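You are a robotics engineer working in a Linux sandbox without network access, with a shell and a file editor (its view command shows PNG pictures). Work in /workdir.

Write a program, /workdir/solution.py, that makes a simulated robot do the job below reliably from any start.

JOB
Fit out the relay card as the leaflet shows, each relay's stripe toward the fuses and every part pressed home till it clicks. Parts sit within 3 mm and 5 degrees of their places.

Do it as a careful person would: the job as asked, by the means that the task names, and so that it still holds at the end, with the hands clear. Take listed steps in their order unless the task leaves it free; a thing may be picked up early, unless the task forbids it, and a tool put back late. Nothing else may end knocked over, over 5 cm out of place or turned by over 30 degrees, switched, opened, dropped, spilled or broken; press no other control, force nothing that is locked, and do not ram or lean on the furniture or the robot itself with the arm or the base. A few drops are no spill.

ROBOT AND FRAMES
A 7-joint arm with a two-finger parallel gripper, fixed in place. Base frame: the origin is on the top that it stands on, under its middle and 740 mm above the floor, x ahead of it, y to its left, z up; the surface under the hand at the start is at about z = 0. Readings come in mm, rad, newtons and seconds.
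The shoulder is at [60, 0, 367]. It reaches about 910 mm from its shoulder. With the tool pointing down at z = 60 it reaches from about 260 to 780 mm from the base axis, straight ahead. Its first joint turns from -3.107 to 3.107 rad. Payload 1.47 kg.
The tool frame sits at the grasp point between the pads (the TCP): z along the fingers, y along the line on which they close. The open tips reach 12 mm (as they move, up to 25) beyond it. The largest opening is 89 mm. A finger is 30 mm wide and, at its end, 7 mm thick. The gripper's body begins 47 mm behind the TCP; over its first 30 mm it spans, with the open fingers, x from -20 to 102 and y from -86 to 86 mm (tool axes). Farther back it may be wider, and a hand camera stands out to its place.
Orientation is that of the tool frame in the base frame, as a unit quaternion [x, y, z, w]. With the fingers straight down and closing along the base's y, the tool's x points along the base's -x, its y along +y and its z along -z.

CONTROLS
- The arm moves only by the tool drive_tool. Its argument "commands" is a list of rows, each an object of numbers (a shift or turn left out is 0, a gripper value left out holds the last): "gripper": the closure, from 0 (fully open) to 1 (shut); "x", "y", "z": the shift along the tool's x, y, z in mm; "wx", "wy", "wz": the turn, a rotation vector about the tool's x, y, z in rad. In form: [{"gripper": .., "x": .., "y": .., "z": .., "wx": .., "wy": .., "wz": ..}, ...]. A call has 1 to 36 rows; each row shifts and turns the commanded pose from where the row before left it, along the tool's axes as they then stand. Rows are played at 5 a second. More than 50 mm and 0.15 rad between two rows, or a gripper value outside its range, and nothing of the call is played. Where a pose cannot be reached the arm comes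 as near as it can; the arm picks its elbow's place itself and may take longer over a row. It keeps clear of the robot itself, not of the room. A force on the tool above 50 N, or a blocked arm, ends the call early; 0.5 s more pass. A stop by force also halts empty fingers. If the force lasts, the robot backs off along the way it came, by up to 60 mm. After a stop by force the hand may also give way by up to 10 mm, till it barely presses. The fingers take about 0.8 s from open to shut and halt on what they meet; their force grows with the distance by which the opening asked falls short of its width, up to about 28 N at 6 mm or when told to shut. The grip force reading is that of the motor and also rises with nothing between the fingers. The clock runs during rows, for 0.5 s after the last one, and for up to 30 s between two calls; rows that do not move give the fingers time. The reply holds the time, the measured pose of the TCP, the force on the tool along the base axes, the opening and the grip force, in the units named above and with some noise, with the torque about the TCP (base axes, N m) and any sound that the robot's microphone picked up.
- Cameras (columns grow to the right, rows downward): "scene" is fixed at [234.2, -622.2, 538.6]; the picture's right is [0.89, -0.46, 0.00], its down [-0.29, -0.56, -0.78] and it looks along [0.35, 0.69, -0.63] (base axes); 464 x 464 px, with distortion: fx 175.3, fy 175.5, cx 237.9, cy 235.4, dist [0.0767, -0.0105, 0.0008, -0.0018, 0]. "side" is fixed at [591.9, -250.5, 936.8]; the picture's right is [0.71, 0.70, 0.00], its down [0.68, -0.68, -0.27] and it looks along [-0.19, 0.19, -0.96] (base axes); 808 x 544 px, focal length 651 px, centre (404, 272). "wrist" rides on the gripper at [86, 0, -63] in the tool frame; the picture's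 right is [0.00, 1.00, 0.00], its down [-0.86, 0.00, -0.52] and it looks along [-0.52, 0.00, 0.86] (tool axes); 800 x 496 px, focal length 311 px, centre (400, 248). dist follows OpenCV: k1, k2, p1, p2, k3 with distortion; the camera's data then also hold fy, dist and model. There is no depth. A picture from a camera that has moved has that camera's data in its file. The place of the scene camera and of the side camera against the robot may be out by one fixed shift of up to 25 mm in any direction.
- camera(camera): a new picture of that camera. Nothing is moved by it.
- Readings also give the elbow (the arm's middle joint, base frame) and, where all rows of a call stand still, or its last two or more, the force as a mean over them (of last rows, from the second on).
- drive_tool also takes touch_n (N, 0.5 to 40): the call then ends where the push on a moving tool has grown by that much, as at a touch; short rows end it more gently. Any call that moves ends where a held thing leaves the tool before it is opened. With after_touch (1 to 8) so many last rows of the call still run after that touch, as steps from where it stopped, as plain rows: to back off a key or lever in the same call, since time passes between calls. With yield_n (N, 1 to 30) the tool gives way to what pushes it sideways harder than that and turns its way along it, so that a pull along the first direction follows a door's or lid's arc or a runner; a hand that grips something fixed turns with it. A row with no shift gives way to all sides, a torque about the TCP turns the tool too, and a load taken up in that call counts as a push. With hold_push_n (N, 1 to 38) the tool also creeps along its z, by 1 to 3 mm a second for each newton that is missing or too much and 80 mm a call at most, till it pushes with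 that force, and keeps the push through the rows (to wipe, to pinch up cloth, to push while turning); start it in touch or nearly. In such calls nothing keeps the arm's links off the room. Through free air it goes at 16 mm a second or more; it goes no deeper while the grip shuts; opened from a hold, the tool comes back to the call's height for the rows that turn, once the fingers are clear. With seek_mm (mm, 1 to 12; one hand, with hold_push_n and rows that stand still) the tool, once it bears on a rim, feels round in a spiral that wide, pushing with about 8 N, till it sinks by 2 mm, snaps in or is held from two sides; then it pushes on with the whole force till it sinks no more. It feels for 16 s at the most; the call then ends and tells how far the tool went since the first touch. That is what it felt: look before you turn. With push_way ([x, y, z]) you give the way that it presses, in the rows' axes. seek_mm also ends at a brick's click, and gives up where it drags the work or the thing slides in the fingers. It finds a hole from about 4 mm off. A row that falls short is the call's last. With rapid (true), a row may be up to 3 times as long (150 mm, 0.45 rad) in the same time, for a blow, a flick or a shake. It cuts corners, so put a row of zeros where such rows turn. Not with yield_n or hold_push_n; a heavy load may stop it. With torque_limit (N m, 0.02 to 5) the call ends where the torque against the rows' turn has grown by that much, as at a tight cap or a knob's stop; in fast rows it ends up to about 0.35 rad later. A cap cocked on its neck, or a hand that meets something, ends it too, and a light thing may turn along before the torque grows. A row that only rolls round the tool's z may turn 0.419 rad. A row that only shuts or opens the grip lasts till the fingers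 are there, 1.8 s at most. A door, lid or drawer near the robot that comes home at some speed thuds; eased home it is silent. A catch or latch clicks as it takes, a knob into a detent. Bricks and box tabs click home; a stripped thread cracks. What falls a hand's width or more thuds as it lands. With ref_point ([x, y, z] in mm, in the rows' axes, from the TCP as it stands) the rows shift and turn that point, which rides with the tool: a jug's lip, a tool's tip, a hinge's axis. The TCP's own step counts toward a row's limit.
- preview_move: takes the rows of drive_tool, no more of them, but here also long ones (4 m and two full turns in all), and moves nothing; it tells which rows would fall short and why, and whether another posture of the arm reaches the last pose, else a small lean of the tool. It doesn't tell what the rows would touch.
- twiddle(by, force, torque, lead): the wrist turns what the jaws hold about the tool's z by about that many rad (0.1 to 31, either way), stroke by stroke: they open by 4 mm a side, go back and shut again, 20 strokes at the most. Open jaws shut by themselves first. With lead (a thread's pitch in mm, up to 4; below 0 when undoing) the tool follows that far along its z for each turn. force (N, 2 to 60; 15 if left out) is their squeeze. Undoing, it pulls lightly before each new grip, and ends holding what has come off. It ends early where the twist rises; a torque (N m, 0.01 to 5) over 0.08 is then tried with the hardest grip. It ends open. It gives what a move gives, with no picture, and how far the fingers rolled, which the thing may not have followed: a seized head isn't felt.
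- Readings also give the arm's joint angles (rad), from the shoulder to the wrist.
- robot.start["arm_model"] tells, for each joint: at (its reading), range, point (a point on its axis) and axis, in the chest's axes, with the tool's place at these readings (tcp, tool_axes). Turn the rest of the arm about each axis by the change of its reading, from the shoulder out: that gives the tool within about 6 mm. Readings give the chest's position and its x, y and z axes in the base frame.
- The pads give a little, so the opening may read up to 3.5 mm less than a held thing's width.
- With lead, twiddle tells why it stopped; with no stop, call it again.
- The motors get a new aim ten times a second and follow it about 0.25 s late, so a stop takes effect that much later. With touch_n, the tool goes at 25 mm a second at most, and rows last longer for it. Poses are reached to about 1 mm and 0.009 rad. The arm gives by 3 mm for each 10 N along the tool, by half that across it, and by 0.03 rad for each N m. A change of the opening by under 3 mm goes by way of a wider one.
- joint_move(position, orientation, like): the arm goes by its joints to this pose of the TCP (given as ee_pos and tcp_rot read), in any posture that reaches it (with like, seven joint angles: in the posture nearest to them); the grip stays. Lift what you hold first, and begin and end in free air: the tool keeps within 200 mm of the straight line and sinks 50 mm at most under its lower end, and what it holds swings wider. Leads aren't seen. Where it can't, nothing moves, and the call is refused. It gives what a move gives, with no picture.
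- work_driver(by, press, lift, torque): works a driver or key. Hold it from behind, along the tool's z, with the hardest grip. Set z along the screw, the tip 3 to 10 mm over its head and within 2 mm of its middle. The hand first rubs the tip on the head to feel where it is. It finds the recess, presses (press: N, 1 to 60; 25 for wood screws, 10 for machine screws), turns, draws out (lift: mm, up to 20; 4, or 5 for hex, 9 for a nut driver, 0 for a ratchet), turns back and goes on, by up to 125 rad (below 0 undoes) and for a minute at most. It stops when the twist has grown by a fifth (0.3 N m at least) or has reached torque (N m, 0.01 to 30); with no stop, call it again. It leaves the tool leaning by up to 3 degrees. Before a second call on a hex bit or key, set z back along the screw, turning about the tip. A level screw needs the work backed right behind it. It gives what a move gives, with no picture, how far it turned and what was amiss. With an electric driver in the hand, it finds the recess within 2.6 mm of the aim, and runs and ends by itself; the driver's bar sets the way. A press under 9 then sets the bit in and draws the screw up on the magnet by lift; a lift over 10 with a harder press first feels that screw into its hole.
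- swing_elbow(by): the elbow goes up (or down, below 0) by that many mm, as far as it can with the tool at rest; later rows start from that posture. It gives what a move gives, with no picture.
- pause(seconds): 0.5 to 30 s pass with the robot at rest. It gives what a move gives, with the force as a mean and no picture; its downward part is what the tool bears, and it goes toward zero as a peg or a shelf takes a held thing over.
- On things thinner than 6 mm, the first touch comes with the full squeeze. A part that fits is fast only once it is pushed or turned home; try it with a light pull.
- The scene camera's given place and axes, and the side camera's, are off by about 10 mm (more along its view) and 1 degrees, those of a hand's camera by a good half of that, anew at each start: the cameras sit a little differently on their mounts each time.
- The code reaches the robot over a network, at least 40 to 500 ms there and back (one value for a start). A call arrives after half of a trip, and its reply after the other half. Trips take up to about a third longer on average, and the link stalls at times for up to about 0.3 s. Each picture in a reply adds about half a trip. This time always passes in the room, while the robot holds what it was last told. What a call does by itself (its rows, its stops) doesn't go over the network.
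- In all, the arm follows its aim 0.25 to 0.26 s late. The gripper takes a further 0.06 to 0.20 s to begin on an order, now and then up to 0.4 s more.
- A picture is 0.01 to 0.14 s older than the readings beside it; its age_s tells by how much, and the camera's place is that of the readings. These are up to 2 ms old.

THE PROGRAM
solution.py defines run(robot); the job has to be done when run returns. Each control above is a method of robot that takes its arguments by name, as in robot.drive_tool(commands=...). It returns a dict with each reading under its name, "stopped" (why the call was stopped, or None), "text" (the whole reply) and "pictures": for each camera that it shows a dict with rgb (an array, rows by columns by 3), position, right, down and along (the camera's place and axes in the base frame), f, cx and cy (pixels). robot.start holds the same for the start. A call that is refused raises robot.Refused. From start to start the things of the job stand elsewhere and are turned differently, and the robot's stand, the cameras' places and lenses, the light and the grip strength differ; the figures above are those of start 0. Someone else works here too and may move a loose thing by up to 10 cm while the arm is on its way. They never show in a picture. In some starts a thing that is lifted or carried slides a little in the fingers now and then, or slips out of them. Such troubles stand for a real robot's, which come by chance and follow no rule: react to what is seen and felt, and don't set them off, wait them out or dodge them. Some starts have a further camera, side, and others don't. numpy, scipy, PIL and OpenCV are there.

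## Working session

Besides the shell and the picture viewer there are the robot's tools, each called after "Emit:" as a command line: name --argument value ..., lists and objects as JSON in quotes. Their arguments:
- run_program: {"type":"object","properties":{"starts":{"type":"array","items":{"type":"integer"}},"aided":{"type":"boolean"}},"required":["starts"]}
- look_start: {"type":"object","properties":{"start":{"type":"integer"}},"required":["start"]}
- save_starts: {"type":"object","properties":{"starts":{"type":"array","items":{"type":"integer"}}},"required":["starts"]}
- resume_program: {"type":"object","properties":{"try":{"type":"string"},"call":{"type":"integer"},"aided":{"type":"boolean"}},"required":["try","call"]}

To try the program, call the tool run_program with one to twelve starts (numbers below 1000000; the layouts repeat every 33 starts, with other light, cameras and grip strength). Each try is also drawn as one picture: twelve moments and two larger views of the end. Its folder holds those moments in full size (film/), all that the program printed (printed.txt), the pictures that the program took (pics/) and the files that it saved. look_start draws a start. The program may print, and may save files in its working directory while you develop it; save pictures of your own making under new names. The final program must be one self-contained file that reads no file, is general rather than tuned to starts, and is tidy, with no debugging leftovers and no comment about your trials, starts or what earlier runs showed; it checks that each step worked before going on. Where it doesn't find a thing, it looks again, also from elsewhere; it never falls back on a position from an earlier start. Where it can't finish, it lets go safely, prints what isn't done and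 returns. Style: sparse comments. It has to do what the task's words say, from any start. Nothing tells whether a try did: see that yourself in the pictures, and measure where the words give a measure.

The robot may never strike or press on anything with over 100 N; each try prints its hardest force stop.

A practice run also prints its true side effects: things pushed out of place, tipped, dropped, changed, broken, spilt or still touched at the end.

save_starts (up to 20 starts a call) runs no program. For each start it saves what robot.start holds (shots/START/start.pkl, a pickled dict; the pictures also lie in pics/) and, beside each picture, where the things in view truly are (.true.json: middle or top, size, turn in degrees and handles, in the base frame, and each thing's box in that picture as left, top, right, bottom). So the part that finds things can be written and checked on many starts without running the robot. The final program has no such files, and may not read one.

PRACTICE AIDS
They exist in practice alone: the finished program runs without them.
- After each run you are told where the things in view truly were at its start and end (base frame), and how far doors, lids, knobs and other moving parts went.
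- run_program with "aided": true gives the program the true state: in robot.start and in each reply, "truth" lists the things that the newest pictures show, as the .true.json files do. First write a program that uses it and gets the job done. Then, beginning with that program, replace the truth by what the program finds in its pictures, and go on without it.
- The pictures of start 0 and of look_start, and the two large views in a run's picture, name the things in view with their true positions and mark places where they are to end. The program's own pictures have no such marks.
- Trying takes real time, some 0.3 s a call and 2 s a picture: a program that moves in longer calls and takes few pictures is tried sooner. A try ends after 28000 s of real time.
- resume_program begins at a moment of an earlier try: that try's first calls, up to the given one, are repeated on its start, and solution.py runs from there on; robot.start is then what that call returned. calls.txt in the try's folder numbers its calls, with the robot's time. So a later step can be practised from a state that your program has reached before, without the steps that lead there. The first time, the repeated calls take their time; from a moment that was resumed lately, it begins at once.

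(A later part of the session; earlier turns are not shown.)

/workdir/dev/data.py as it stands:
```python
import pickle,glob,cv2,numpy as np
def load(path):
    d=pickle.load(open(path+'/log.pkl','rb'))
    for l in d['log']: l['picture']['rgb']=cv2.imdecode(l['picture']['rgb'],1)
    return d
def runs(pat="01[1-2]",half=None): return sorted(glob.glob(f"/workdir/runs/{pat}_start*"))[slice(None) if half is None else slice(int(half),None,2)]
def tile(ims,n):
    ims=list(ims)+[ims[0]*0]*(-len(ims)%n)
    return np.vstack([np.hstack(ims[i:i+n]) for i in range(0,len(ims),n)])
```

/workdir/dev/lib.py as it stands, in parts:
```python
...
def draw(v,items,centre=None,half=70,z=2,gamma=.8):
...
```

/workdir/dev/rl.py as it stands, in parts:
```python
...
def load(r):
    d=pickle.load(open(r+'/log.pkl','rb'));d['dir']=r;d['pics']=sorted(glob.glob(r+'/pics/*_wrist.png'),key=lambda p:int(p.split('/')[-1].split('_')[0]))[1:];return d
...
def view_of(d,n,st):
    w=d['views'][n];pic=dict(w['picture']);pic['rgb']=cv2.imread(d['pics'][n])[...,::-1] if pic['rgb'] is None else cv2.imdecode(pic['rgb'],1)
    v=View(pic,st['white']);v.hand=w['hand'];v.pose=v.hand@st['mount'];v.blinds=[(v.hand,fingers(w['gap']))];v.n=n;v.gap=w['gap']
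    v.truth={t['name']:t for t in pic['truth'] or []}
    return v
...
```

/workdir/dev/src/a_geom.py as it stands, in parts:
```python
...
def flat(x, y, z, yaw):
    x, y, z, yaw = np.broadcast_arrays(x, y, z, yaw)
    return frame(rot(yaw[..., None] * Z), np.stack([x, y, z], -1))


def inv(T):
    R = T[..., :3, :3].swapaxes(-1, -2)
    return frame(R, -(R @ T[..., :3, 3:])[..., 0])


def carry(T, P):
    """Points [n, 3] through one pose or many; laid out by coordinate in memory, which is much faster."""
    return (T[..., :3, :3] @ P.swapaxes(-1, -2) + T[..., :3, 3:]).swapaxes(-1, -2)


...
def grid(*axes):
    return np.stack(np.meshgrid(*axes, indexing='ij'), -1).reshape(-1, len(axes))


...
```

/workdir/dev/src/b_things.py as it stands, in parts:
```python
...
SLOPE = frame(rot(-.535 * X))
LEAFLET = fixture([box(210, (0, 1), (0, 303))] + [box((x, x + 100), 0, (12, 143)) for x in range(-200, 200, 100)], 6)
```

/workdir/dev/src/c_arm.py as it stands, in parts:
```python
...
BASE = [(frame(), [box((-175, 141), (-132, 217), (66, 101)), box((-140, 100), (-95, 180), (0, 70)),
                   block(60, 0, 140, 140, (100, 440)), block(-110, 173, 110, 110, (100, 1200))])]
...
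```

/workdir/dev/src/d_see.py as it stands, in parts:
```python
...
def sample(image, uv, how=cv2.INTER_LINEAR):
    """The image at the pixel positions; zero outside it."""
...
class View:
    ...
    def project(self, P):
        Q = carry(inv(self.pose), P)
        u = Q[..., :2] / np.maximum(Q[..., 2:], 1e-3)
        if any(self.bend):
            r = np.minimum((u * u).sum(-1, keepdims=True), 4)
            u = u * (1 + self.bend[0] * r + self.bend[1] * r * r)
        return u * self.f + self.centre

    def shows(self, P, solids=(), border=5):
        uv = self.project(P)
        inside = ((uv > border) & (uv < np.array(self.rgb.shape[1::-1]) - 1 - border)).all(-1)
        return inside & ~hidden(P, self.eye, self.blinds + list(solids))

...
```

View /workdir/runs/016_start103/film.png

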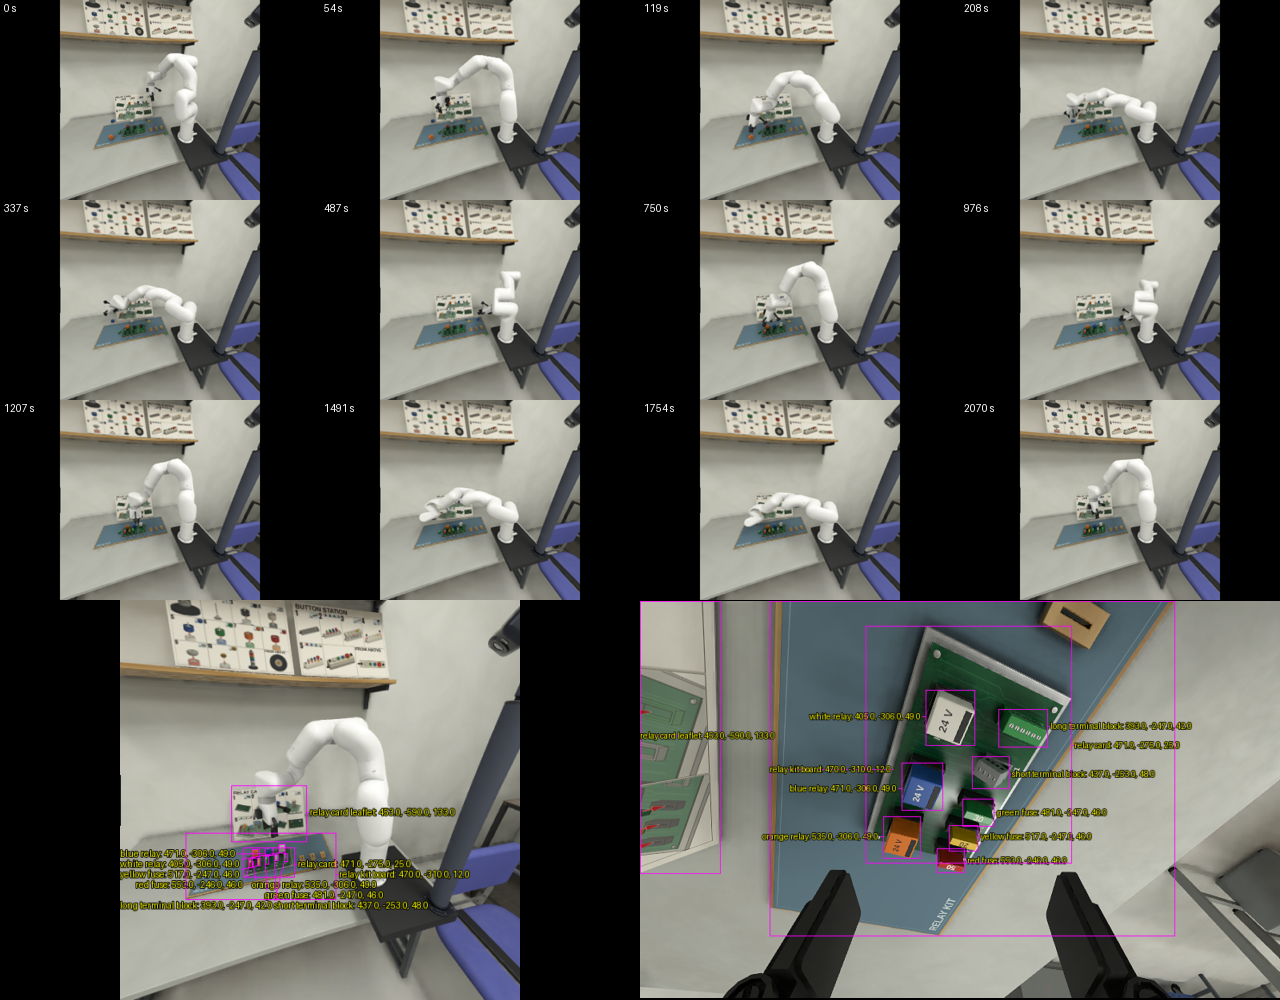

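```bash
cd /workdir/runs/016_start103; wc -l /tmp/t103; grep -n 'attempt' /tmp/t103 | cut -c1-100 | head -80
```

```text
514 /tmp/t103
29: attempt  orange relay
51: =attempt -> True 109s
52: attempt  blue relay
64:  !! attempt Trouble('something is in the way')
65: attempt  blue relay
75:  !! attempt Trouble('something is in the way')
76: attempt  blue relay
87:  !! attempt Trouble('something is in the way')
93: attempt  blue relay
109: =attempt -> False 116s
110: attempt  blue relay
132: =attempt -> True 97s
133: attempt  white relay
153: =attempt -> True 92s
154: attempt  red fuse
171: =attempt -> False 72s
172: attempt  red fuse
193: =attempt -> False 99s
194: attempt  red fuse
206: =attempt -> False 74s
209: attempt  red fuse
220: =attempt -> True 73s
221: attempt  yellow fuse
239: =attempt -> False 65s
240: attempt  yellow fuse
262: =attempt -> False 95s
263: attempt  yellow fuse
273: =attempt -> True 72s
274: attempt  green fuse
295: =attempt -> True 101s
296: attempt  short terminal block
308:  !! attempt Trouble('it has slipped out of the fingers')
309: attempt  short terminal block
331:  !! attempt Trouble('the grip missed it')
332: attempt  short terminal block
344:  !! attempt Trouble('the grip missed it')
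347: attempt  short terminal block
359:  !! attempt Trouble('the grip missed it')
360: attempt  short terminal block
372:  !! attempt Trouble('the grip missed it')
373: attempt  short terminal block
383:  !! attempt Trouble('something is in the way')
384: attempt  short terminal block
394:  !! attempt Trouble('it is no longer where it was')
397: attempt  short terminal block
407:  !! attempt Trouble('something is in the way')
408: attempt  short terminal block
417:  !! attempt Trouble('something is in the way')
418: attempt  short terminal block
430:  !! attempt Trouble('the grip missed it')
431: attempt  short terminal block
440:  !! attempt Trouble('it is no longer where it was')
443: attempt  short terminal block
453:  !! attempt Trouble('something is in the way')
454: attempt  short terminal block
464:  !! attempt Trouble('something is in the way')
465: attempt  short terminal block
473:  !! attempt Trouble('something is in the way')
475: attempt  long terminal block
496: =attempt -> True 90s
```

```bash
sed -n '1,28p;52,132p' /tmp/t103 | cut -c1-230
```

```text
 orient 
  find_board [V-1] -> [T[ 480. -294.    0.] r[  0.   0. 180.] 0.76] 1s
  find_board [V0] -> [T[ 480. -270.    0.] r[  0.   0. 180.] 0.83] 1s
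 survey 
  find_leaflet T[ 470.4 -275.8   -0.3] r[ -0.    0.  179.8] [V6 V7 V8 V9 V10 V11] -> [T[ 360.7 -477.    -0.3] r[ -0.1 -47.5 173.3] 0.14] 20s
  hunt  [V6 V7 V8 V9 V10 V11] 0.30
   search  orange [ 670.6 -236.6   27.7] [V8 V6 V7] .. 4 -> [T[ 671.1 -235.    31.7] r[   0.3   -1.3 -143.7] 1.08 0.31] 5s
   search  orange [ 694.6 -224.8    5.7] [V8 V7 V6] .. 4 -> [T[ 674.2 -229.7   17.3] r[   4.     0.9 -144.8] 0.42 0.00] 5s
   search  blue [ 709.5 -500.8   27.7] [V6 V7 V9] .. 4 -> [T[ 712. -503.   15.] r[  -7.2 -123.   124.7] 0.66 0.62] 5s
   search  blue [ 733.4 -512.9    5.7] [V6 V7 V9] .. 4 -> [T[ 711.8 -502.9   15. ] r[  -7.3 -123.1  123.7] 0.67 0.01] 5s
   search  red [ 546.  -372.1   15.7] [V6 V8 V9] .. 4 -> [T[ 543.8 -371.2   13.6] r[ 81.3  60.7 -80.2] 1.73 0.84] 2s
   search  red [ 589.1 -600.3    5.7] [V9 V7] .. 4 -> [T[ 584.5 -602.3   12. ] r[-63.8 -30.1 124.4] -0.60 0.00] 1s
   search  yellow [ 314.  -379.2   15.7] [V9 V11 V10] .. 4 -> [T[ 314.  -380.4   14.4] r[-96.3  46.3  97.6] 1.53 0.82] 2s
   search  yellow [ 342.  -371.3   39.7] [V9 V11 V10] .. 4 -> [T[ 322.2 -375.8   28.7] r[121.8 110.5  38.5] 0.21 0.17] 2s
   search  green [ 171.  -150.5    5.7] [V9 V11 V10] .. 4 -> [T[ 173.  -156.     8.5] r[ 36.   64.  -60.5] 0.97 0.68] 3s
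   search  green [ 171.  -150.5    5.7] [V9 V11 V10] .. 4 -> [T[ 167.6 -152.6    1.4] r[ -85.4 -129.5   -5.8] -0.42 0.00] 4s
   search  green [ 610.4 -288.4   15.7] [V8 V6 V7] .. 4 -> [T[ 611.5 -282.7   25.4] r[ 16.1 160.8   7.3] 0.58 0.47] 3s
   search  green [ 610.4 -288.4   15.7] [V8 V6 V7] .. 4 -> [T[ 610.5 -286.1   26.7] r[  1.   -3.8 168.1] 0.84 0.80] 3s
   search  green [ 574.3 -296.2   51.7] [V8 V6 V9] .. 4 -> [T[ 567.4 -291.4   60.7] r[-100.1   -8.1  141.2] 0.77 0.59] 2s
   search  green [ 574.3 -296.2   51.7] [V8 V6 V9] .. 4 -> [T[ 568.2 -294.5   63. ] r[  4.  157.   11.2] 0.34 0.29] 2s
   search  white [ 665.5 -488.6   15.7] [V6 V7 V9] .. 4 -> [T[ 655.8 -482.7   11.9] r[-66.   67.2 -67.1] 0.86 0.72] 2s
   search  grey [ 665.5 -488.6   15.7] [V6 V7 V9] .. 4 -> [T[ 651.1 -489.7   12.2] r[122.4 122.8  -3.7] 0.88 0.72] 1s
   search  white [ 501.8 -419.9   39.7] [V8 V9] .. 4 -> [T[ 502.2 -422.5   32. ] r[-1.3  0.2 29.8] 1.49 0.75] 1s
   search  grey [ 501.8 -419.9   39.7] [V8 V9] .. 4 -> [T[ 500.3 -417.6   42.5] r[ -1.6 -40.3 120.7] 0.55 0.51] 1s
   search  white [ 341.8 -427.3   27.7] [V9 V11 V10] .. 4 -> [T[ 343.7 -429.5   28.8] r[42.2 85.4 79.2] 0.21 0.18] 1s
   search  grey [ 341.8 -427.3   27.7] [V9 V11 V10] .. 4 -> [T[ 343.2 -425.8   26.7] r[ -5.6   4.7 115.8] 0.69 0.43] 1s
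   search  white [ 689.5 -504.7    5.7] [V6 V7 V9] .. 4 -> [T[ 674.4 -501.     1.9] r[-40.5 134.7  46.8] -1.18 0.00] 2s
   search  grey [ 689.5 -504.7    5.7] [V6 V7 V9] .. 4 -> [T[ 683.8 -503.2    5.6] r[107.4  40.5 100.9] -0.11 0.00] 1s
 attempt  blue relay
  locate  blue relay
   search  blue [ 711.8 -502.9   15. ] [V19 V20 V21] .. -> [T[ 712.5 -503.6   13.2] r[  -7.2 -124.   123.7] 1.01 0.85] 2s
   search  grey [ 651.1 -489.7   12.2] [V19 V20 V21] .. -> [T[ 651.2 -491.4   10.2] r[-128.6 -118.4    2. ] 0.73 0.54] 2s
  plan  blue relay True -> None 2s
  plan  blue relay False -> None 1s
  plan  blue relay False -> Plan c13.8 w44 g58 tilt111 at[-6.   2.7 17.9] way[0. 0. 1.] 10s
  pick  blue relay Plan c13.8 w44 g58 tilt111 at[-6.   2.7 17.9] way[0. 0. 1.]
   #90 drive n4  [ 708.8 -496.9   80.8] F [ 0.6 -0.5  0.3] g 58.3 0.1  
   confirm  blue relay -> True 2s
   #93 drive n1  [ 708.3 -495.7   89.8] F [0.  0.  0.5] g 58.3 0.1  
   !! pick Trouble('something is in the way')
  !! attempt Trouble('something is in the way')
 attempt  blue relay
  locate  blue relay
   search  blue [ 712.5 -503.6   13.2] [V23 V24 V25] .. -> [T[ 712.6 -503.5   13.3] r[  -8.2 -123.1  124.2] 1.09 0.95] 2s
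   search  grey [ 651.2 -491.4   10.2] [V23 V24 V25] .. -> [T[ 647.5 -492.9    8. ] r[131.2 115.1  -6.1] 0.62 0.57] 1s
  plan  blue relay False -> None 2s
  plan  blue relay False -> Plan c14.5 w44 g58 tilt105 at[ 8.   2.8 25. ] way[-0. -0.  1.] 13s
  pick  blue relay Plan c14.5 w44 g58 tilt105 at[ 8.   2.8 25. ] way[-0. -0.  1.]
   #111 drive n4  [ 698.3 -488.    80.7] F [ 0.3 -0.5 -0.2] g 58.5 0.0  
   confirm  blue relay -> True 2s
   !! pick Trouble('something is in the way')
  !! attempt Trouble('something is in the way')
 attempt  blue relay
  locate  blue relay
   search  blue [ 712.6 -503.5   13.3] [V27 V28 V29] .. -> [T[ 712.5 -503.4   13.3] r[  -7.5 -124.7  123.2] 1.01 0.88] 2s
   search  grey [ 647.5 -492.9    8. ] [V27 V28 V29] .. -> [T[ 646.8 -492.1    7.3] r[130.1 123.8  -0.6] 0.56 0.48] 1s
  plan  blue relay False -> None 6s
  plan  blue relay False -> Plan c16.2 w44 g58 tilt111 at[-14.    2.6   8.4] way[-0. -0.  1.] 31s
  pick  blue relay Plan c16.2 w44 g58 tilt111 at[-14.    2.6   8.4] way[-0. -0.  1.]
   #132 drive n4  [ 718.6 -506.7   79.9] F [ 0.  -0.3 -0.1] g 58.5 0.0  
   confirm  blue relay -> True 2s
   #136 drive n1  [ 717.3 -503.6   83.1] F [0.7 0.7 0.3] g 58.5 0.0  
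   !! pick Trouble('something is in the way')
  !! attempt Trouble('something is in the way')
 survey 
  hunt  [V31 V32 V33 V34 V35 V36] 0.30
   search  grey [ 657.5 -504.6    5.7] [V33 V31 V34] .. 4 -> [T[ 655.  -505.6   10.5] r[ -99.8 -101.1  -38. ] 0.57 0.06] 1s
   search  grey [ 341.8 -427.3   27.7] [V34 V33 V31] .. 4 -> [T[ 343.3 -424.4   25.4] r[  2.8   2.3 116.2] 0.89 0.55] 1s
   search  grey [ 681.4 -516.7    5.7] [V33 V31 V34] .. 4 -> [T[ 660.5 -507.    13.1] r[141.4  54.1  33.6] 0.66 0.07] 1s
 attempt  blue relay
  locate  blue relay
   search  blue [ 712.5 -503.4   13.3] [V37 V38 V39] .. -> [T[ 712.5 -503.4   13.5] r[  -7.9 -124.5  123.2] 1.02 0.90] 2s
  plan  blue relay False -> None 2s
  plan  blue relay False -> Plan c16.4 w40 g54 tilt121 at[-16.   -0.1  22.9] way[0. 0. 1.] 23s
  pick  blue relay Plan c16.4 w40 g54 tilt121 at[-16.   -0.1  22.9] way[0. 0. 1.]
   #172 drive n3  [ 710.7 -500.2   89.4] F [ 0.4  0.9 -1.2] g 54.3 0.0  
   confirm  blue relay -> True 2s
   #177 drive n5  [ 711.  -501.9   42.5] F [0.8 0.5 1.3] g 38.2 28.0  
   #178 drive n10 12 [ 711.8 -502.    91.5] F [-0.4  0.3  0.4] g 38.2 27.8  
  set_down 
   #182 drive n6  [ 200.4 -379.1   86.7] F [-0.5 -0.5  0.7] g 38.2 27.7  
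   #183 drive n8 3 [ 202.1 -379.3   57.1] F [ 0.6  0.2 -0.1] g 38.2 28.4  
   #184 drive n18 2.5 [ 202.6 -379.8   51.6] F [ 0.5 -0.1  0.9] g 38.2 28.1 @6: touch 
   let_go  50.20
    #185 drive n5  [ 202.4 -380.6   51.5] F [-0.1  0.7  0. ] g 50.5 0.1  
 =attempt -> False 116s
 attempt  blue relay
  locate  blue relay
   search  blue [ 200.1 -379.9   23. ] [V41 V42 V43] .. -> [T[ 200.9 -380.1   22.3] r[-82.1 -46.6  47. ] 1.24 1.04] 1s
  plan  blue relay True -> Plan c3.7 w28 g42 tilt30 at[ 0.   0.  27.5] way[0. 0. 1.] 4s
  pick  blue relay Plan c3.7 w28 g42 tilt30 at[ 0.   0.  27.5] way[0. 0. 1.]
   #204 drive n4  [ 180.4 -367.5   86.4] F [ 0.9  1.  -0.2] g 41.6 0.1  
   confirm  blue relay -> True 2s
   #209 drive n5  [ 180.8 -368.6   36. ] F [-0.4  1.   0.5] g 27.6 27.7  
   #210 drive n10 12 [ 180.2 -367.6   85.5] F [ 0.1  0.2 -0.1] g 27.6 27.9  
  insert  blue relay
   REFUSED joint_move it found no way there; nothing moved [-1.22, 0.38, -0.0, 2.42, -1.28, -0.49, -0.63] [-0.59, 0.3, 0.08, 2.25, -1.04, 0.56, -1.19]
   in_hand  blue T[-0.7  0.  26.8] r[ 110.4 -110.4  -29.6] V45 [-0.2 -0.   0.7] -> T[ 0.5 -0.  31.3] r[ 110.3 -110.4  -29.6] 0s
   in_hand  blue T[ 0.5 -0.  31.3] r[ 110.3 -110.4  -29.6] V46 [-0.2 -0.   0.7] -> T[ 0.5 -0.  31.3] r[ 110.4 -110.4  -29.5] 1s
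   #219 drive n4 12 [ 469.9 -289.9   94.4] F [-0.8 -0.1 -0.1] g 27.6 28.1  
   #220 drive n2 12 [ 470.9 -290.3   94.4] F [-0.6 -0.5 -1. ] g 27.6 27.6  
   #221 drive n13 9 [ 470.6 -289.8   87.4] F [-0.1 -0.2  0. ] g 27.6 27.9 @9: touch 
   drive_home  81.08 10.00
    #222 drive n15 19.0 [ 470.5 -290.    81.5] F [-0.6  1.8  1.4] g 27.6 27.8 @14: touch snap
   =drive_home -> True 7s
   let_go  37.00
    #223 drive n5  [ 470.3 -291.9   81.7] F [0.6 0.9 0. ] g 36.4 0.1  
  confirm  blue relay -> True 2s
 =attempt -> True 97s
```

```bash
cd /workdir/dev; cat rl.py lib.py; cat sub.py
```

```text
exec(open('/workdir/dev/lib.py').read())
def load(r):
    d=pickle.load(open(r+'/log.pkl','rb'));d['dir']=r;d['pics']=sorted(glob.glob(r+'/pics/*_wrist.png'),key=lambda p:int(p.split('/')[-1].split('_')[0]))[1:];return d
def scene_of(st,kin):
    S=Scene(kin,st['board'],10);S.card=st['card'];S.leaflet=st['leaflet']
    for p in S.parts: p.pose,p.home=st['parts'][p.name]
    return S
def view_of(d,n,st):
    w=d['views'][n];pic=dict(w['picture']);pic['rgb']=cv2.imread(d['pics'][n])[...,::-1] if pic['rgb'] is None else cv2.imdecode(pic['rgb'],1)
    v=View(pic,st['white']);v.hand=w['hand'];v.pose=v.hand@st['mount'];v.blinds=[(v.hand,fingers(w['gap']))];v.n=n;v.gap=w['gap']
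    v.truth={t['name']:t for t in pic['truth'] or []}
    return v
KIND={s[0]:(s[1],s[2]) for s in STEPS}
import os,sys,time
os.environ['OMP_NUM_THREADS']='1'
for f in ('a_geom','b_things','c_arm','d_see','e_plan'): exec(compile(open(f'/workdir/dev/src/{f}.py').read(),f,'exec'))
from data import *
cv2.setNumThreads(1)
np.set_printoptions(precision=2,suppress=True,linewidth=200)
def tool(now): return frame(Rot.from_quat(now['tcp_rot']).as_matrix(),now['ee_pos'])
def mkviews(d):
    m0=inv(tool(d['start']))@View(d['start']['pictures']['wrist']).pose
    white=whiteness(d['log'][0]['picture']['rgb']);V=[]
    for l in d['log']:
        v=View(l['picture'],white);v.hand=frame((v.pose@inv(m0))[:3,:3],l['now']['ee_pos']);v.pose=v.hand@m0;v.tag=l['tag'];v.truth={t['name']:t for t in l['truth'] or []}
        v.blinds=[(v.hand,fingers(l['now']['finger_gap']))];V.append(v)
    return V,m0
def draw(v,items,centre=None,half=70,z=2,gamma=.8):
    im=(255*np.clip(v.rgb[...,::-1]/255,0,1)**gamma).astype(np.uint8)
    o=np.zeros(2)
    if centre is not None:
        o=np.round(v.project(np.asarray(centre,float)[None])[0]-half);im=cv2.warpAffine(im,np.float32([[1,0,-o[0]],[0,1,-o[1]]]),(2*half,2*half))
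    im=cv2.resize(im,None,fx=z,fy=z,interpolation=cv2.INTER_CUBIC)
    for shape,T in items:
        P,sh=shape.outline(at(inv(T),v.eye));sh&=in_sight(shape,T,v,[])
        for p in ((v.project(carry(T,P[sh]))-o+.5)*z-.5).round().astype(int):
            if 0<=p[0]<im.shape[1] and 0<=p[1]<im.shape[0]: im[p[1],p[0]]=(255,0,255)
    return im
def sub(path,old,new):
    path='/workdir/dev/'+path;s=open(path).read();assert s.count(old)==1,(path,old,s.count(old));open(path,'w').write(s.replace(old,new))
def between(path,a,b,new):
    path='/workdir/dev/'+path;s=open(path).read();assert s.count(a)==1,(path,a,s.count(a));i=s.index(a);j=s.index(b,i) if b else len(s);open(path,'w').write(s[:i]+new+s[j:])
A,B,C,D,E,F=['src/'+n+'.py' for n in 'a_geom b_things c_arm d_see e_plan f_job'.split()]
```

```bash
cd /workdir/runs/016_start103; grep -n -A14 'pick  blue relay Plan c13.8' trace.txt | cut -c1-200; grep -n -A12 'pick  blue relay Plan c14.5' trace.txt | cut -c1-200; cd /workdir/dev; cat data.py | head -30; cat > /tmp/a.py <<'E'
exec(open('/workdir/dev/rl.py').read())
d=load('/workdir/runs/016_start103');st=d['end']
for n in range(0,45):
    t=d['views'][n]['picture']['truth'] or []
    for x in t:
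        if 'leaflet' in x['name']: print(n,d['views'][n]['call'],x.get('middle'),x.get('turn'), [k for k in x])
ims=[]
for n in (6,7,8,9,10,11):
    v=view_of(d,n,st);ims.append(draw(v,[(LEAFLET,st['leaflet'])],z=1))
cv2.imwrite('/tmp/a.png',tile(ims,2))
for l in d['log']:
    if l['f']=='drive_tool' and l['n'] in range(90,94): print(l['n'],l['out']['ee_pos'],l['out']['contact_force'],l['out']['stopped'])
E
python3 /tmp/a.py
```

```text
102:  pick  blue relay Plan c13.8 w44 g58 tilt111 at[-6.   2.7 17.9] way[0. 0. 1.]
103-   #90 drive n4  [ 708.8 -496.9   80.8] F [ 0.6 -0.5  0.3] g 58.3 0.1  
104-    snap V22 call 91
105-    rate 1.20
106-   confirm  blue relay -> True 2s
107-   #92 drive n6 4 [ 709.9 -496.5   60. ] F [-0.2  0.1  0.7] g 58.3 0.1 @6: touch 
108-   #93 drive n1  [ 708.3 -495.7   89.8] F [0.  0.  0.5] g 58.3 0.1  
109-   !! pick Trouble('something is in the way')
110-  !! attempt Trouble('something is in the way')
111- attempt  blue relay
112-  locate  blue relay
113-   snap V23 call 98
114-   snap V24 call 102
115-   snap V25 call 107
116-   search  blue [ 712.5 -503.6   13.2] [V23 V24 V25] .. -> [T[ 712.6 -503.5   13.3] r[  -8.2 -123.1  124.2] 1.09 0.95] 2s
120:  pick  blue relay Plan c14.5 w44 g58 tilt105 at[ 8.   2.8 25. ] way[-0. -0.  1.]
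121-   #111 drive n4  [ 698.3 -488.    80.7] F [ 0.3 -0.5 -0.2] g 58.5 0.0  
122-    snap V26 call 112
123-    rate 0.98
124-   confirm  blue relay -> True 2s
125-   #113 drive n6 4 [ 699.4 -489.2   68.3] F [0.  1.2 0.3] g 58.5 0.0 @4: touch 
126-   !! pick Trouble('something is in the way')
127-  !! attempt Trouble('something is in the way')
128- attempt  blue relay
129-  locate  blue relay
130-   snap V27 call 119
131-   snap V28 call 123
132-   snap V29 call 128
import pickle,glob,cv2,numpy as np
def load(path):
    d=pickle.load(open(path+'/log.pkl','rb'))
    for l in d['log']: l['picture']['rgb']=cv2.imdecode(l['picture']['rgb'],1)
    return d
def runs(pat="01[1-2]",half=None): return sorted(glob.glob(f"/workdir/runs/{pat}_start*"))[slice(None) if half is None else slice(int(half),None,2)]
def tile(ims,n):
    ims=list(ims)+[ims[0]*0]*(-len(ims)%n)
    return np.vstack([np.hstack(ims[i:i+n]) for i in range(0,len(ims),n)])Traceback (most recent call last):
  File "/tmp/a.py", line 1, in <module>
    exec(open('/workdir/dev/rl.py').read())
    ~~~~^^^^^^^^^^^^^^^^^^^^^^^^^^^^^^^^^^^
  File "<string>", line 1, in <module>
  File "<string>", line 4, in <module>
ModuleNotFoundError: No module named 'data'
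```

```bash
cd /workdir/dev; export PYTHONPATH=/workdir/dev; python3 /tmp/a.py
```

```text
Traceback (most recent call last):
  File "/tmp/a.py", line 1, in <module>
    exec(open('/workdir/dev/rl.py').read())
    ~~~~^^^^^^^^^^^^^^^^^^^^^^^^^^^^^^^^^^^
  File "<string>", line 1, in <module>
  File "<string>", line 3, in <module>
  File "a_geom", line 7, in <module>
    ims=[]
ModuleNotFoundError: No module named 'cv2'
```

View /tmp/a.png

```text
The path /tmp/a.png does not exist. Please provide a valid path.
```

```bash
cd /workdir/dev; echo $PYTHONPATH; sed -i "s#^import os,sys,time#import os,sys,time\nsys.path.append('/workdir/dev')#" lib.py; python3 /tmp/a.py
```

```text
0 3 None None ['name', 'centre', 'size', 'yaw', 'tilt', 'foot_top_z']
1 6 None None ['name', 'centre', 'size', 'yaw', 'tilt', 'foot_top_z']
2 9 None None ['name', 'centre', 'size', 'yaw', 'tilt', 'foot_top_z']
3 12 None None ['name', 'centre', 'size', 'yaw', 'tilt', 'foot_top_z']
4 15 None None ['name', 'centre', 'size', 'yaw', 'tilt', 'foot_top_z']
5 18 None None ['name', 'centre', 'size', 'yaw', 'tilt', 'foot_top_z']
6 22 None None ['name', 'centre', 'size', 'yaw', 'tilt', 'foot_top_z']
8 28 None None ['name', 'centre', 'size', 'yaw', 'tilt', 'foot_top_z']
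9 31 None None ['name', 'centre', 'size', 'yaw', 'tilt', 'foot_top_z']
10 34 None None ['name', 'centre', 'size', 'yaw', 'tilt', 'foot_top_z']
11 37 None None ['name', 'centre', 'size', 'yaw', 'tilt', 'foot_top_z']
12 40 None None ['name', 'centre', 'size', 'yaw', 'tilt', 'foot_top_z']
13 43 None None ['name', 'centre', 'size', 'yaw', 'tilt', 'foot_top_z']
14 47 None None ['name', 'centre', 'size', 'yaw', 'tilt', 'foot_top_z']
15 53 None None ['name', 'centre', 'size', 'yaw', 'tilt', 'foot_top_z']
16 62 None None ['name', 'centre', 'size', 'yaw', 'tilt', 'foot_top_z']
17 64 None None ['name', 'centre', 'size', 'yaw', 'tilt', 'foot_top_z']
18 72 None None ['name', 'centre', 'size', 'yaw', 'tilt', 'foot_top_z']
19 77 None None ['name', 'centre', 'size', 'yaw', 'tilt', 'foot_top_z']
20 81 None None ['name', 'centre', 'size', 'yaw', 'tilt', 'foot_top_z']
21 86 None None ['name', 'centre', 'size', 'yaw', 'tilt', 'foot_top_z']
22 91 None None ['name', 'centre', 'size', 'yaw', 'tilt', 'foot_top_z']
23 98 None None ['name', 'centre', 'size', 'yaw', 'tilt', 'foot_top_z']
24 102 None None ['name', 'centre', 'size', 'yaw', 'tilt', 'foot_top_z']
25 107 None None ['name', 'centre', 'size', 'yaw', 'tilt', 'foot_top_z']
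26 112 None None ['name', 'centre', 'size', 'yaw', 'tilt', 'foot_top_z']
27 119 None None ['name', 'centre', 'size', 'yaw', 'tilt', 'foot_top_z']
28 123 None None ['name', 'centre', 'size', 'yaw', 'tilt', 'foot_top_z']
29 128 None None ['name', 'centre', 'size', 'yaw', 'tilt', 'foot_top_z']
30 133 None None ['name', 'centre', 'size', 'yaw', 'tilt', 'foot_top_z']
31 141 None None ['name', 'centre', 'size', 'yaw', 'tilt', 'foot_top_z']
32 144 None None ['name', 'centre', 'size', 'yaw', 'tilt', 'foot_top_z']
33 147 None None ['name', 'centre', 'size', 'yaw', 'tilt', 'foot_top_z']
34 150 None None ['name', 'centre', 'size', 'yaw', 'tilt', 'foot_top_z']
36 156 None None ['name', 'centre', 'size', 'yaw', 'tilt', 'foot_top_z']
37 160 None None ['name', 'centre', 'size', 'yaw', 'tilt', 'foot_top_z']
38 164 None None ['name', 'centre', 'size', 'yaw', 'tilt', 'foot_top_z']
39 168 None None ['name', 'centre', 'size', 'yaw', 'tilt', 'foot_top_z']
40 173 None None ['name', 'centre', 'size', 'yaw', 'tilt', 'foot_top_z']
41 191 None None ['name', 'centre', 'size', 'yaw', 'tilt', 'foot_top_z']
42 195 None None ['name', 'centre', 'size', 'yaw', 'tilt', 'foot_top_z']
43 199 None None ['name', 'centre', 'size', 'yaw', 'tilt', 'foot_top_z']
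44 205 None None ['name', 'centre', 'size', 'yaw', 'tilt', 'foot_top_z']
90 [708.8, -496.9, 80.8] [0.6, -0.5, 0.3] None
92 [709.9, -496.5, 60.0] [-0.2, 0.1, 0.7] stopped in row 6: the force on the tool changed by as much as was asked; the commanded pose now lies on the row's line, as far along as the tool got
93 [708.3, -495.7, 89.8] [0.0, 0.0, 0.5] None
```

View /tmp/a.png

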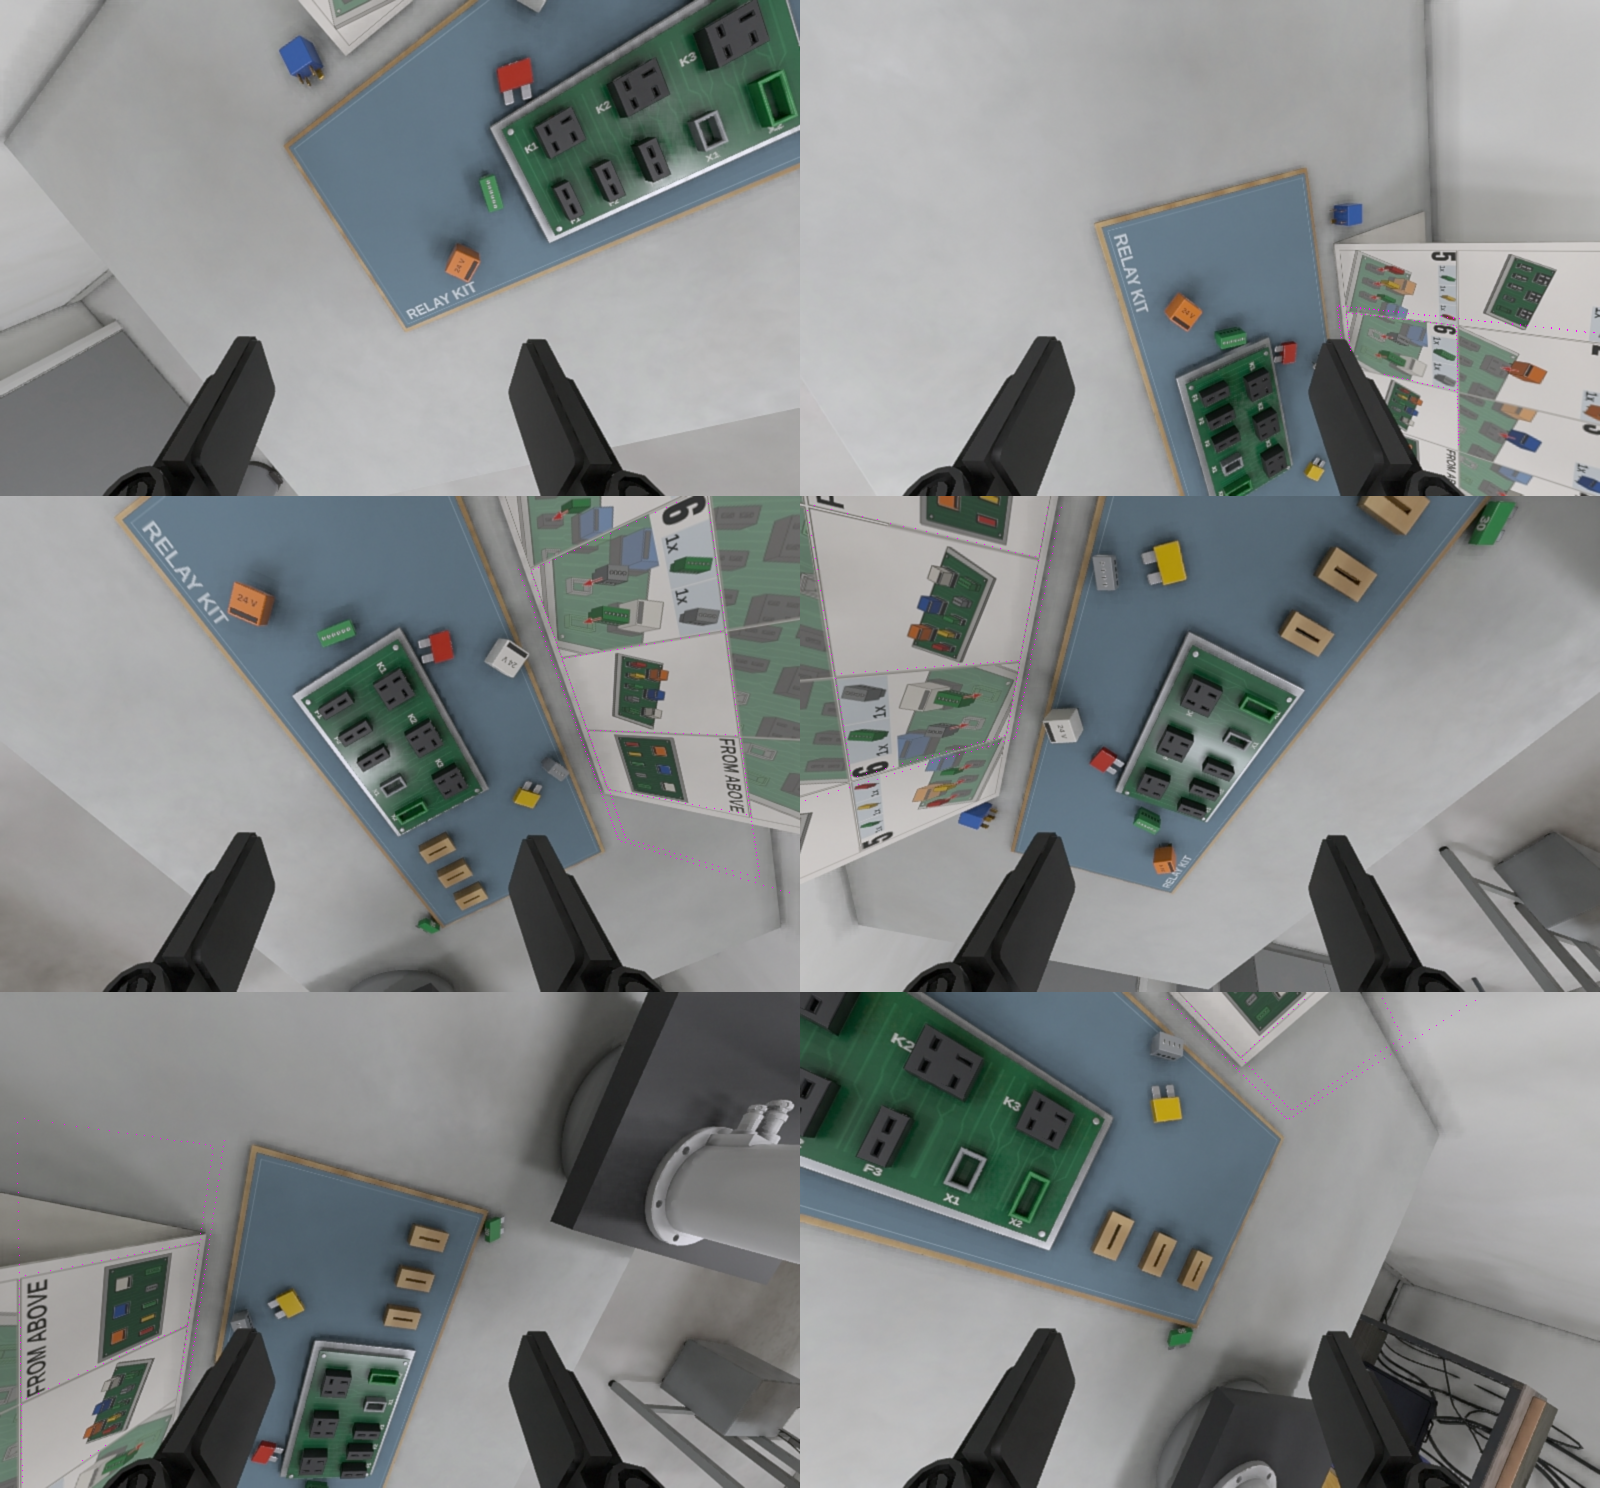

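```bash
cd /workdir/dev; ls ../runs | sed 's/_start.*//' | uniq -c | tr '\n' ' '; cat > /tmp/a.py <<'E'
exec(open('/workdir/dev/rl.py').read())
for r in sorted(glob.glob('/workdir/runs/016*')):
    d=load(r);st=d['end']
    tr=[(n,x) for n,w in enumerate(d['views']) for x in w['picture']['truth'] or [] if 'leaflet' in x['name']]
    x=tr[0][1]; T=flat(*x['centre'][:2],0,np.radians(x['yaw']))
    out=[l['out'] for l in d['log'] if l['f']=='find_leaflet']
    print(r[-8:],x['size'],(inv(T)@out[0][0])[:3,3],'%.2f'%out[0][1], 'rel card',(inv(st['board'])@out[0][0])[:3,3], 'moved',np.array(tr[-1][1]['centre'])-x['centre'])
E
python3 /tmp/a.py; ls; ls /workdir/runs/011_start*/ | head
```

```text
      1 002       1 004       1 005       1 007       1 008       1 009       4 010       3 011      10 012       2 013       1 014      12 015      10 016 start100 [420.0, 193.0, 265.0] [  0.97 -98.43  -0.21] 0.19 rel card [ 22.9  204.27  -0.  ] moved [0. 0. 0.]
start102 [420.0, 193.0, 265.0] [  0.19 -98.25   0.15] 0.12 rel card [ 42.95 205.76  -0.  ] moved [0. 0. 0.]
start103 [420.0, 193.0, 265.0] [101.29 -99.    -0.25] 0.14 rel card [108.88 201.65  -0.  ] moved [ -9. -14.   0.]
start104 [420.0, 193.0, 265.0] [ -1.72 -99.47   0.21] 0.17 rel card [ -5.26 199.92   0.  ] moved [0. 0. 0.]
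start106 [420.0, 193.0, 265.0] [ -2.06 -98.11  -0.21] 0.11 rel card [ -0.97 201.18  -0.  ] moved [0. 0. 0.]
start115 [420.0, 193.0, 265.0] [ -1.11 -97.52   0.03] 0.15 rel card [ -1.08 201.87   0.  ] moved [0. 0. 0.]
start118 [420.0, 193.0, 265.0] [ -2.52 -96.55   0.27] 0.15 rel card [ 51.57 204.78  -0.  ] moved [0. 2. 0.]
start121 [420.0, 193.0, 265.0] [  0.49 -97.33  -0.01] 0.15 rel card [  0.39 202.12   0.  ] moved [0. 2. 0.]
6_start2 [420.0, 193.0, 265.0] [-100.52  -98.6     0.08] 0.20 rel card [-100.72  200.55    0.  ] moved [0. 0. 0.]
_start99 [420.0, 193.0, 265.0] [-101.01  -99.36    0.22] 0.20 rel card [-100.93  199.72    0.  ] moved [0. 0. 0.]
a.jpg
b.jpg
base0.py
build.sh
cal.pkl
card.py
data.py
err.pkl
fake.py
fit.txt
fit0.py
fits.pkl
kin0.py
layouts.py
lib.py
lint.py
m1.py
m2.py
m3.py
m4.py
m5.py
m_side_0.jpg
m_side_1.jpg
m_side_2.jpg
m_wrist_0.jpg
m_wrist_1.jpg
m_wrist_2.jpg
p1.txt
p2.txt
rl.py
spot.txt
src
src_v1
sub.py
t.py
t_board.py
t_cal.py
t_dims.py
t_err.py
t_fit.py
t_leaf.py
t_mem.py
t_ortho.py
t_plan.py
t_show.py
t_spot.py
t_tex.py
t_tex2.py
truth.py
x1.pkl
x2.pkl
x3.pkl
x4.pkl
x5.pkl
x_collect.py
x_debug.py
x_exp.py
/workdir/runs/011_start36/:
calls.txt
film
film.png
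log.pkl
pics
printed.txt
solution.py

/workdir/runs/011_start37/:
```

```bash
cd /workdir/dev; cat t_leaf.py; cat > /tmp/a.py <<'E'
exec(open('/workdir/dev/rl.py').read())
ims=[]
for r in sorted(glob.glob('/workdir/runs/016*'))[:10]:
    d=load(r);st=d['end']
    x=[x for n,w in enumerate(d['views']) for x in w['picture']['truth'] or [] if 'leaflet' in x['name']][0]; T=flat(*x['centre'][:2],0,np.radians(x['yaw']))@flat(0,-98,0,0)@SLOPE
    g=grid(np.arange(320,-10,-1.5),np.arange(-330,330,1.5));P=carry(T,np.c_[g[:,1],0*g[:,0],g[:,0]])
    acc=0;w=1e-3
    for n in range(0,12):
        v=view_of(d,n,st);ok=v.shows(P,BASE)
        acc=acc+sample(v.rgb,v.project(P))*ok[:,None];w=w+ok
    ims.append((acc/w[:,None]).reshape(220,440,3)[...,::-1].clip(0,255).astype(np.uint8))
cv2.imwrite('/tmp/a.png',tile(ims,3))
E
python3 /tmp/a.py
```

```text
exec(open('lib.py').read())
cal=pickle.load(open('cal.pkl','rb'));ims=[]
for r in runs()[:12]:
    d=load(r);V,m0=mkviews(d);card,mount=cal[r];V=V[:12]
    for v in V: v.pose=v.hand@mount
    tr={}
    for v in V: tr.update(v.truth)
    x=at(inv(card),tr['relay card leaflet']['centre'])[0]
    L=card@flat(x,203,0,0)@SLOPE
    g=grid(np.arange(303,0,-1.),[0],np.arange(-210,210.))[:,[2,1,0]];P=carry(L,g)
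    v=max(V,key=lambda v:v.shows(P[::50]).mean()*abs(unit(v.eye-P.mean(0))@L[:3,1])/norm(v.eye-P.mean(0)))
    ims.append(np.clip(sample(v.rgb,v.project(P)).reshape(303,420,3)[...,::-1],0,255).astype(np.uint8))
cv2.imwrite('a.jpg',tile(ims,4))
```

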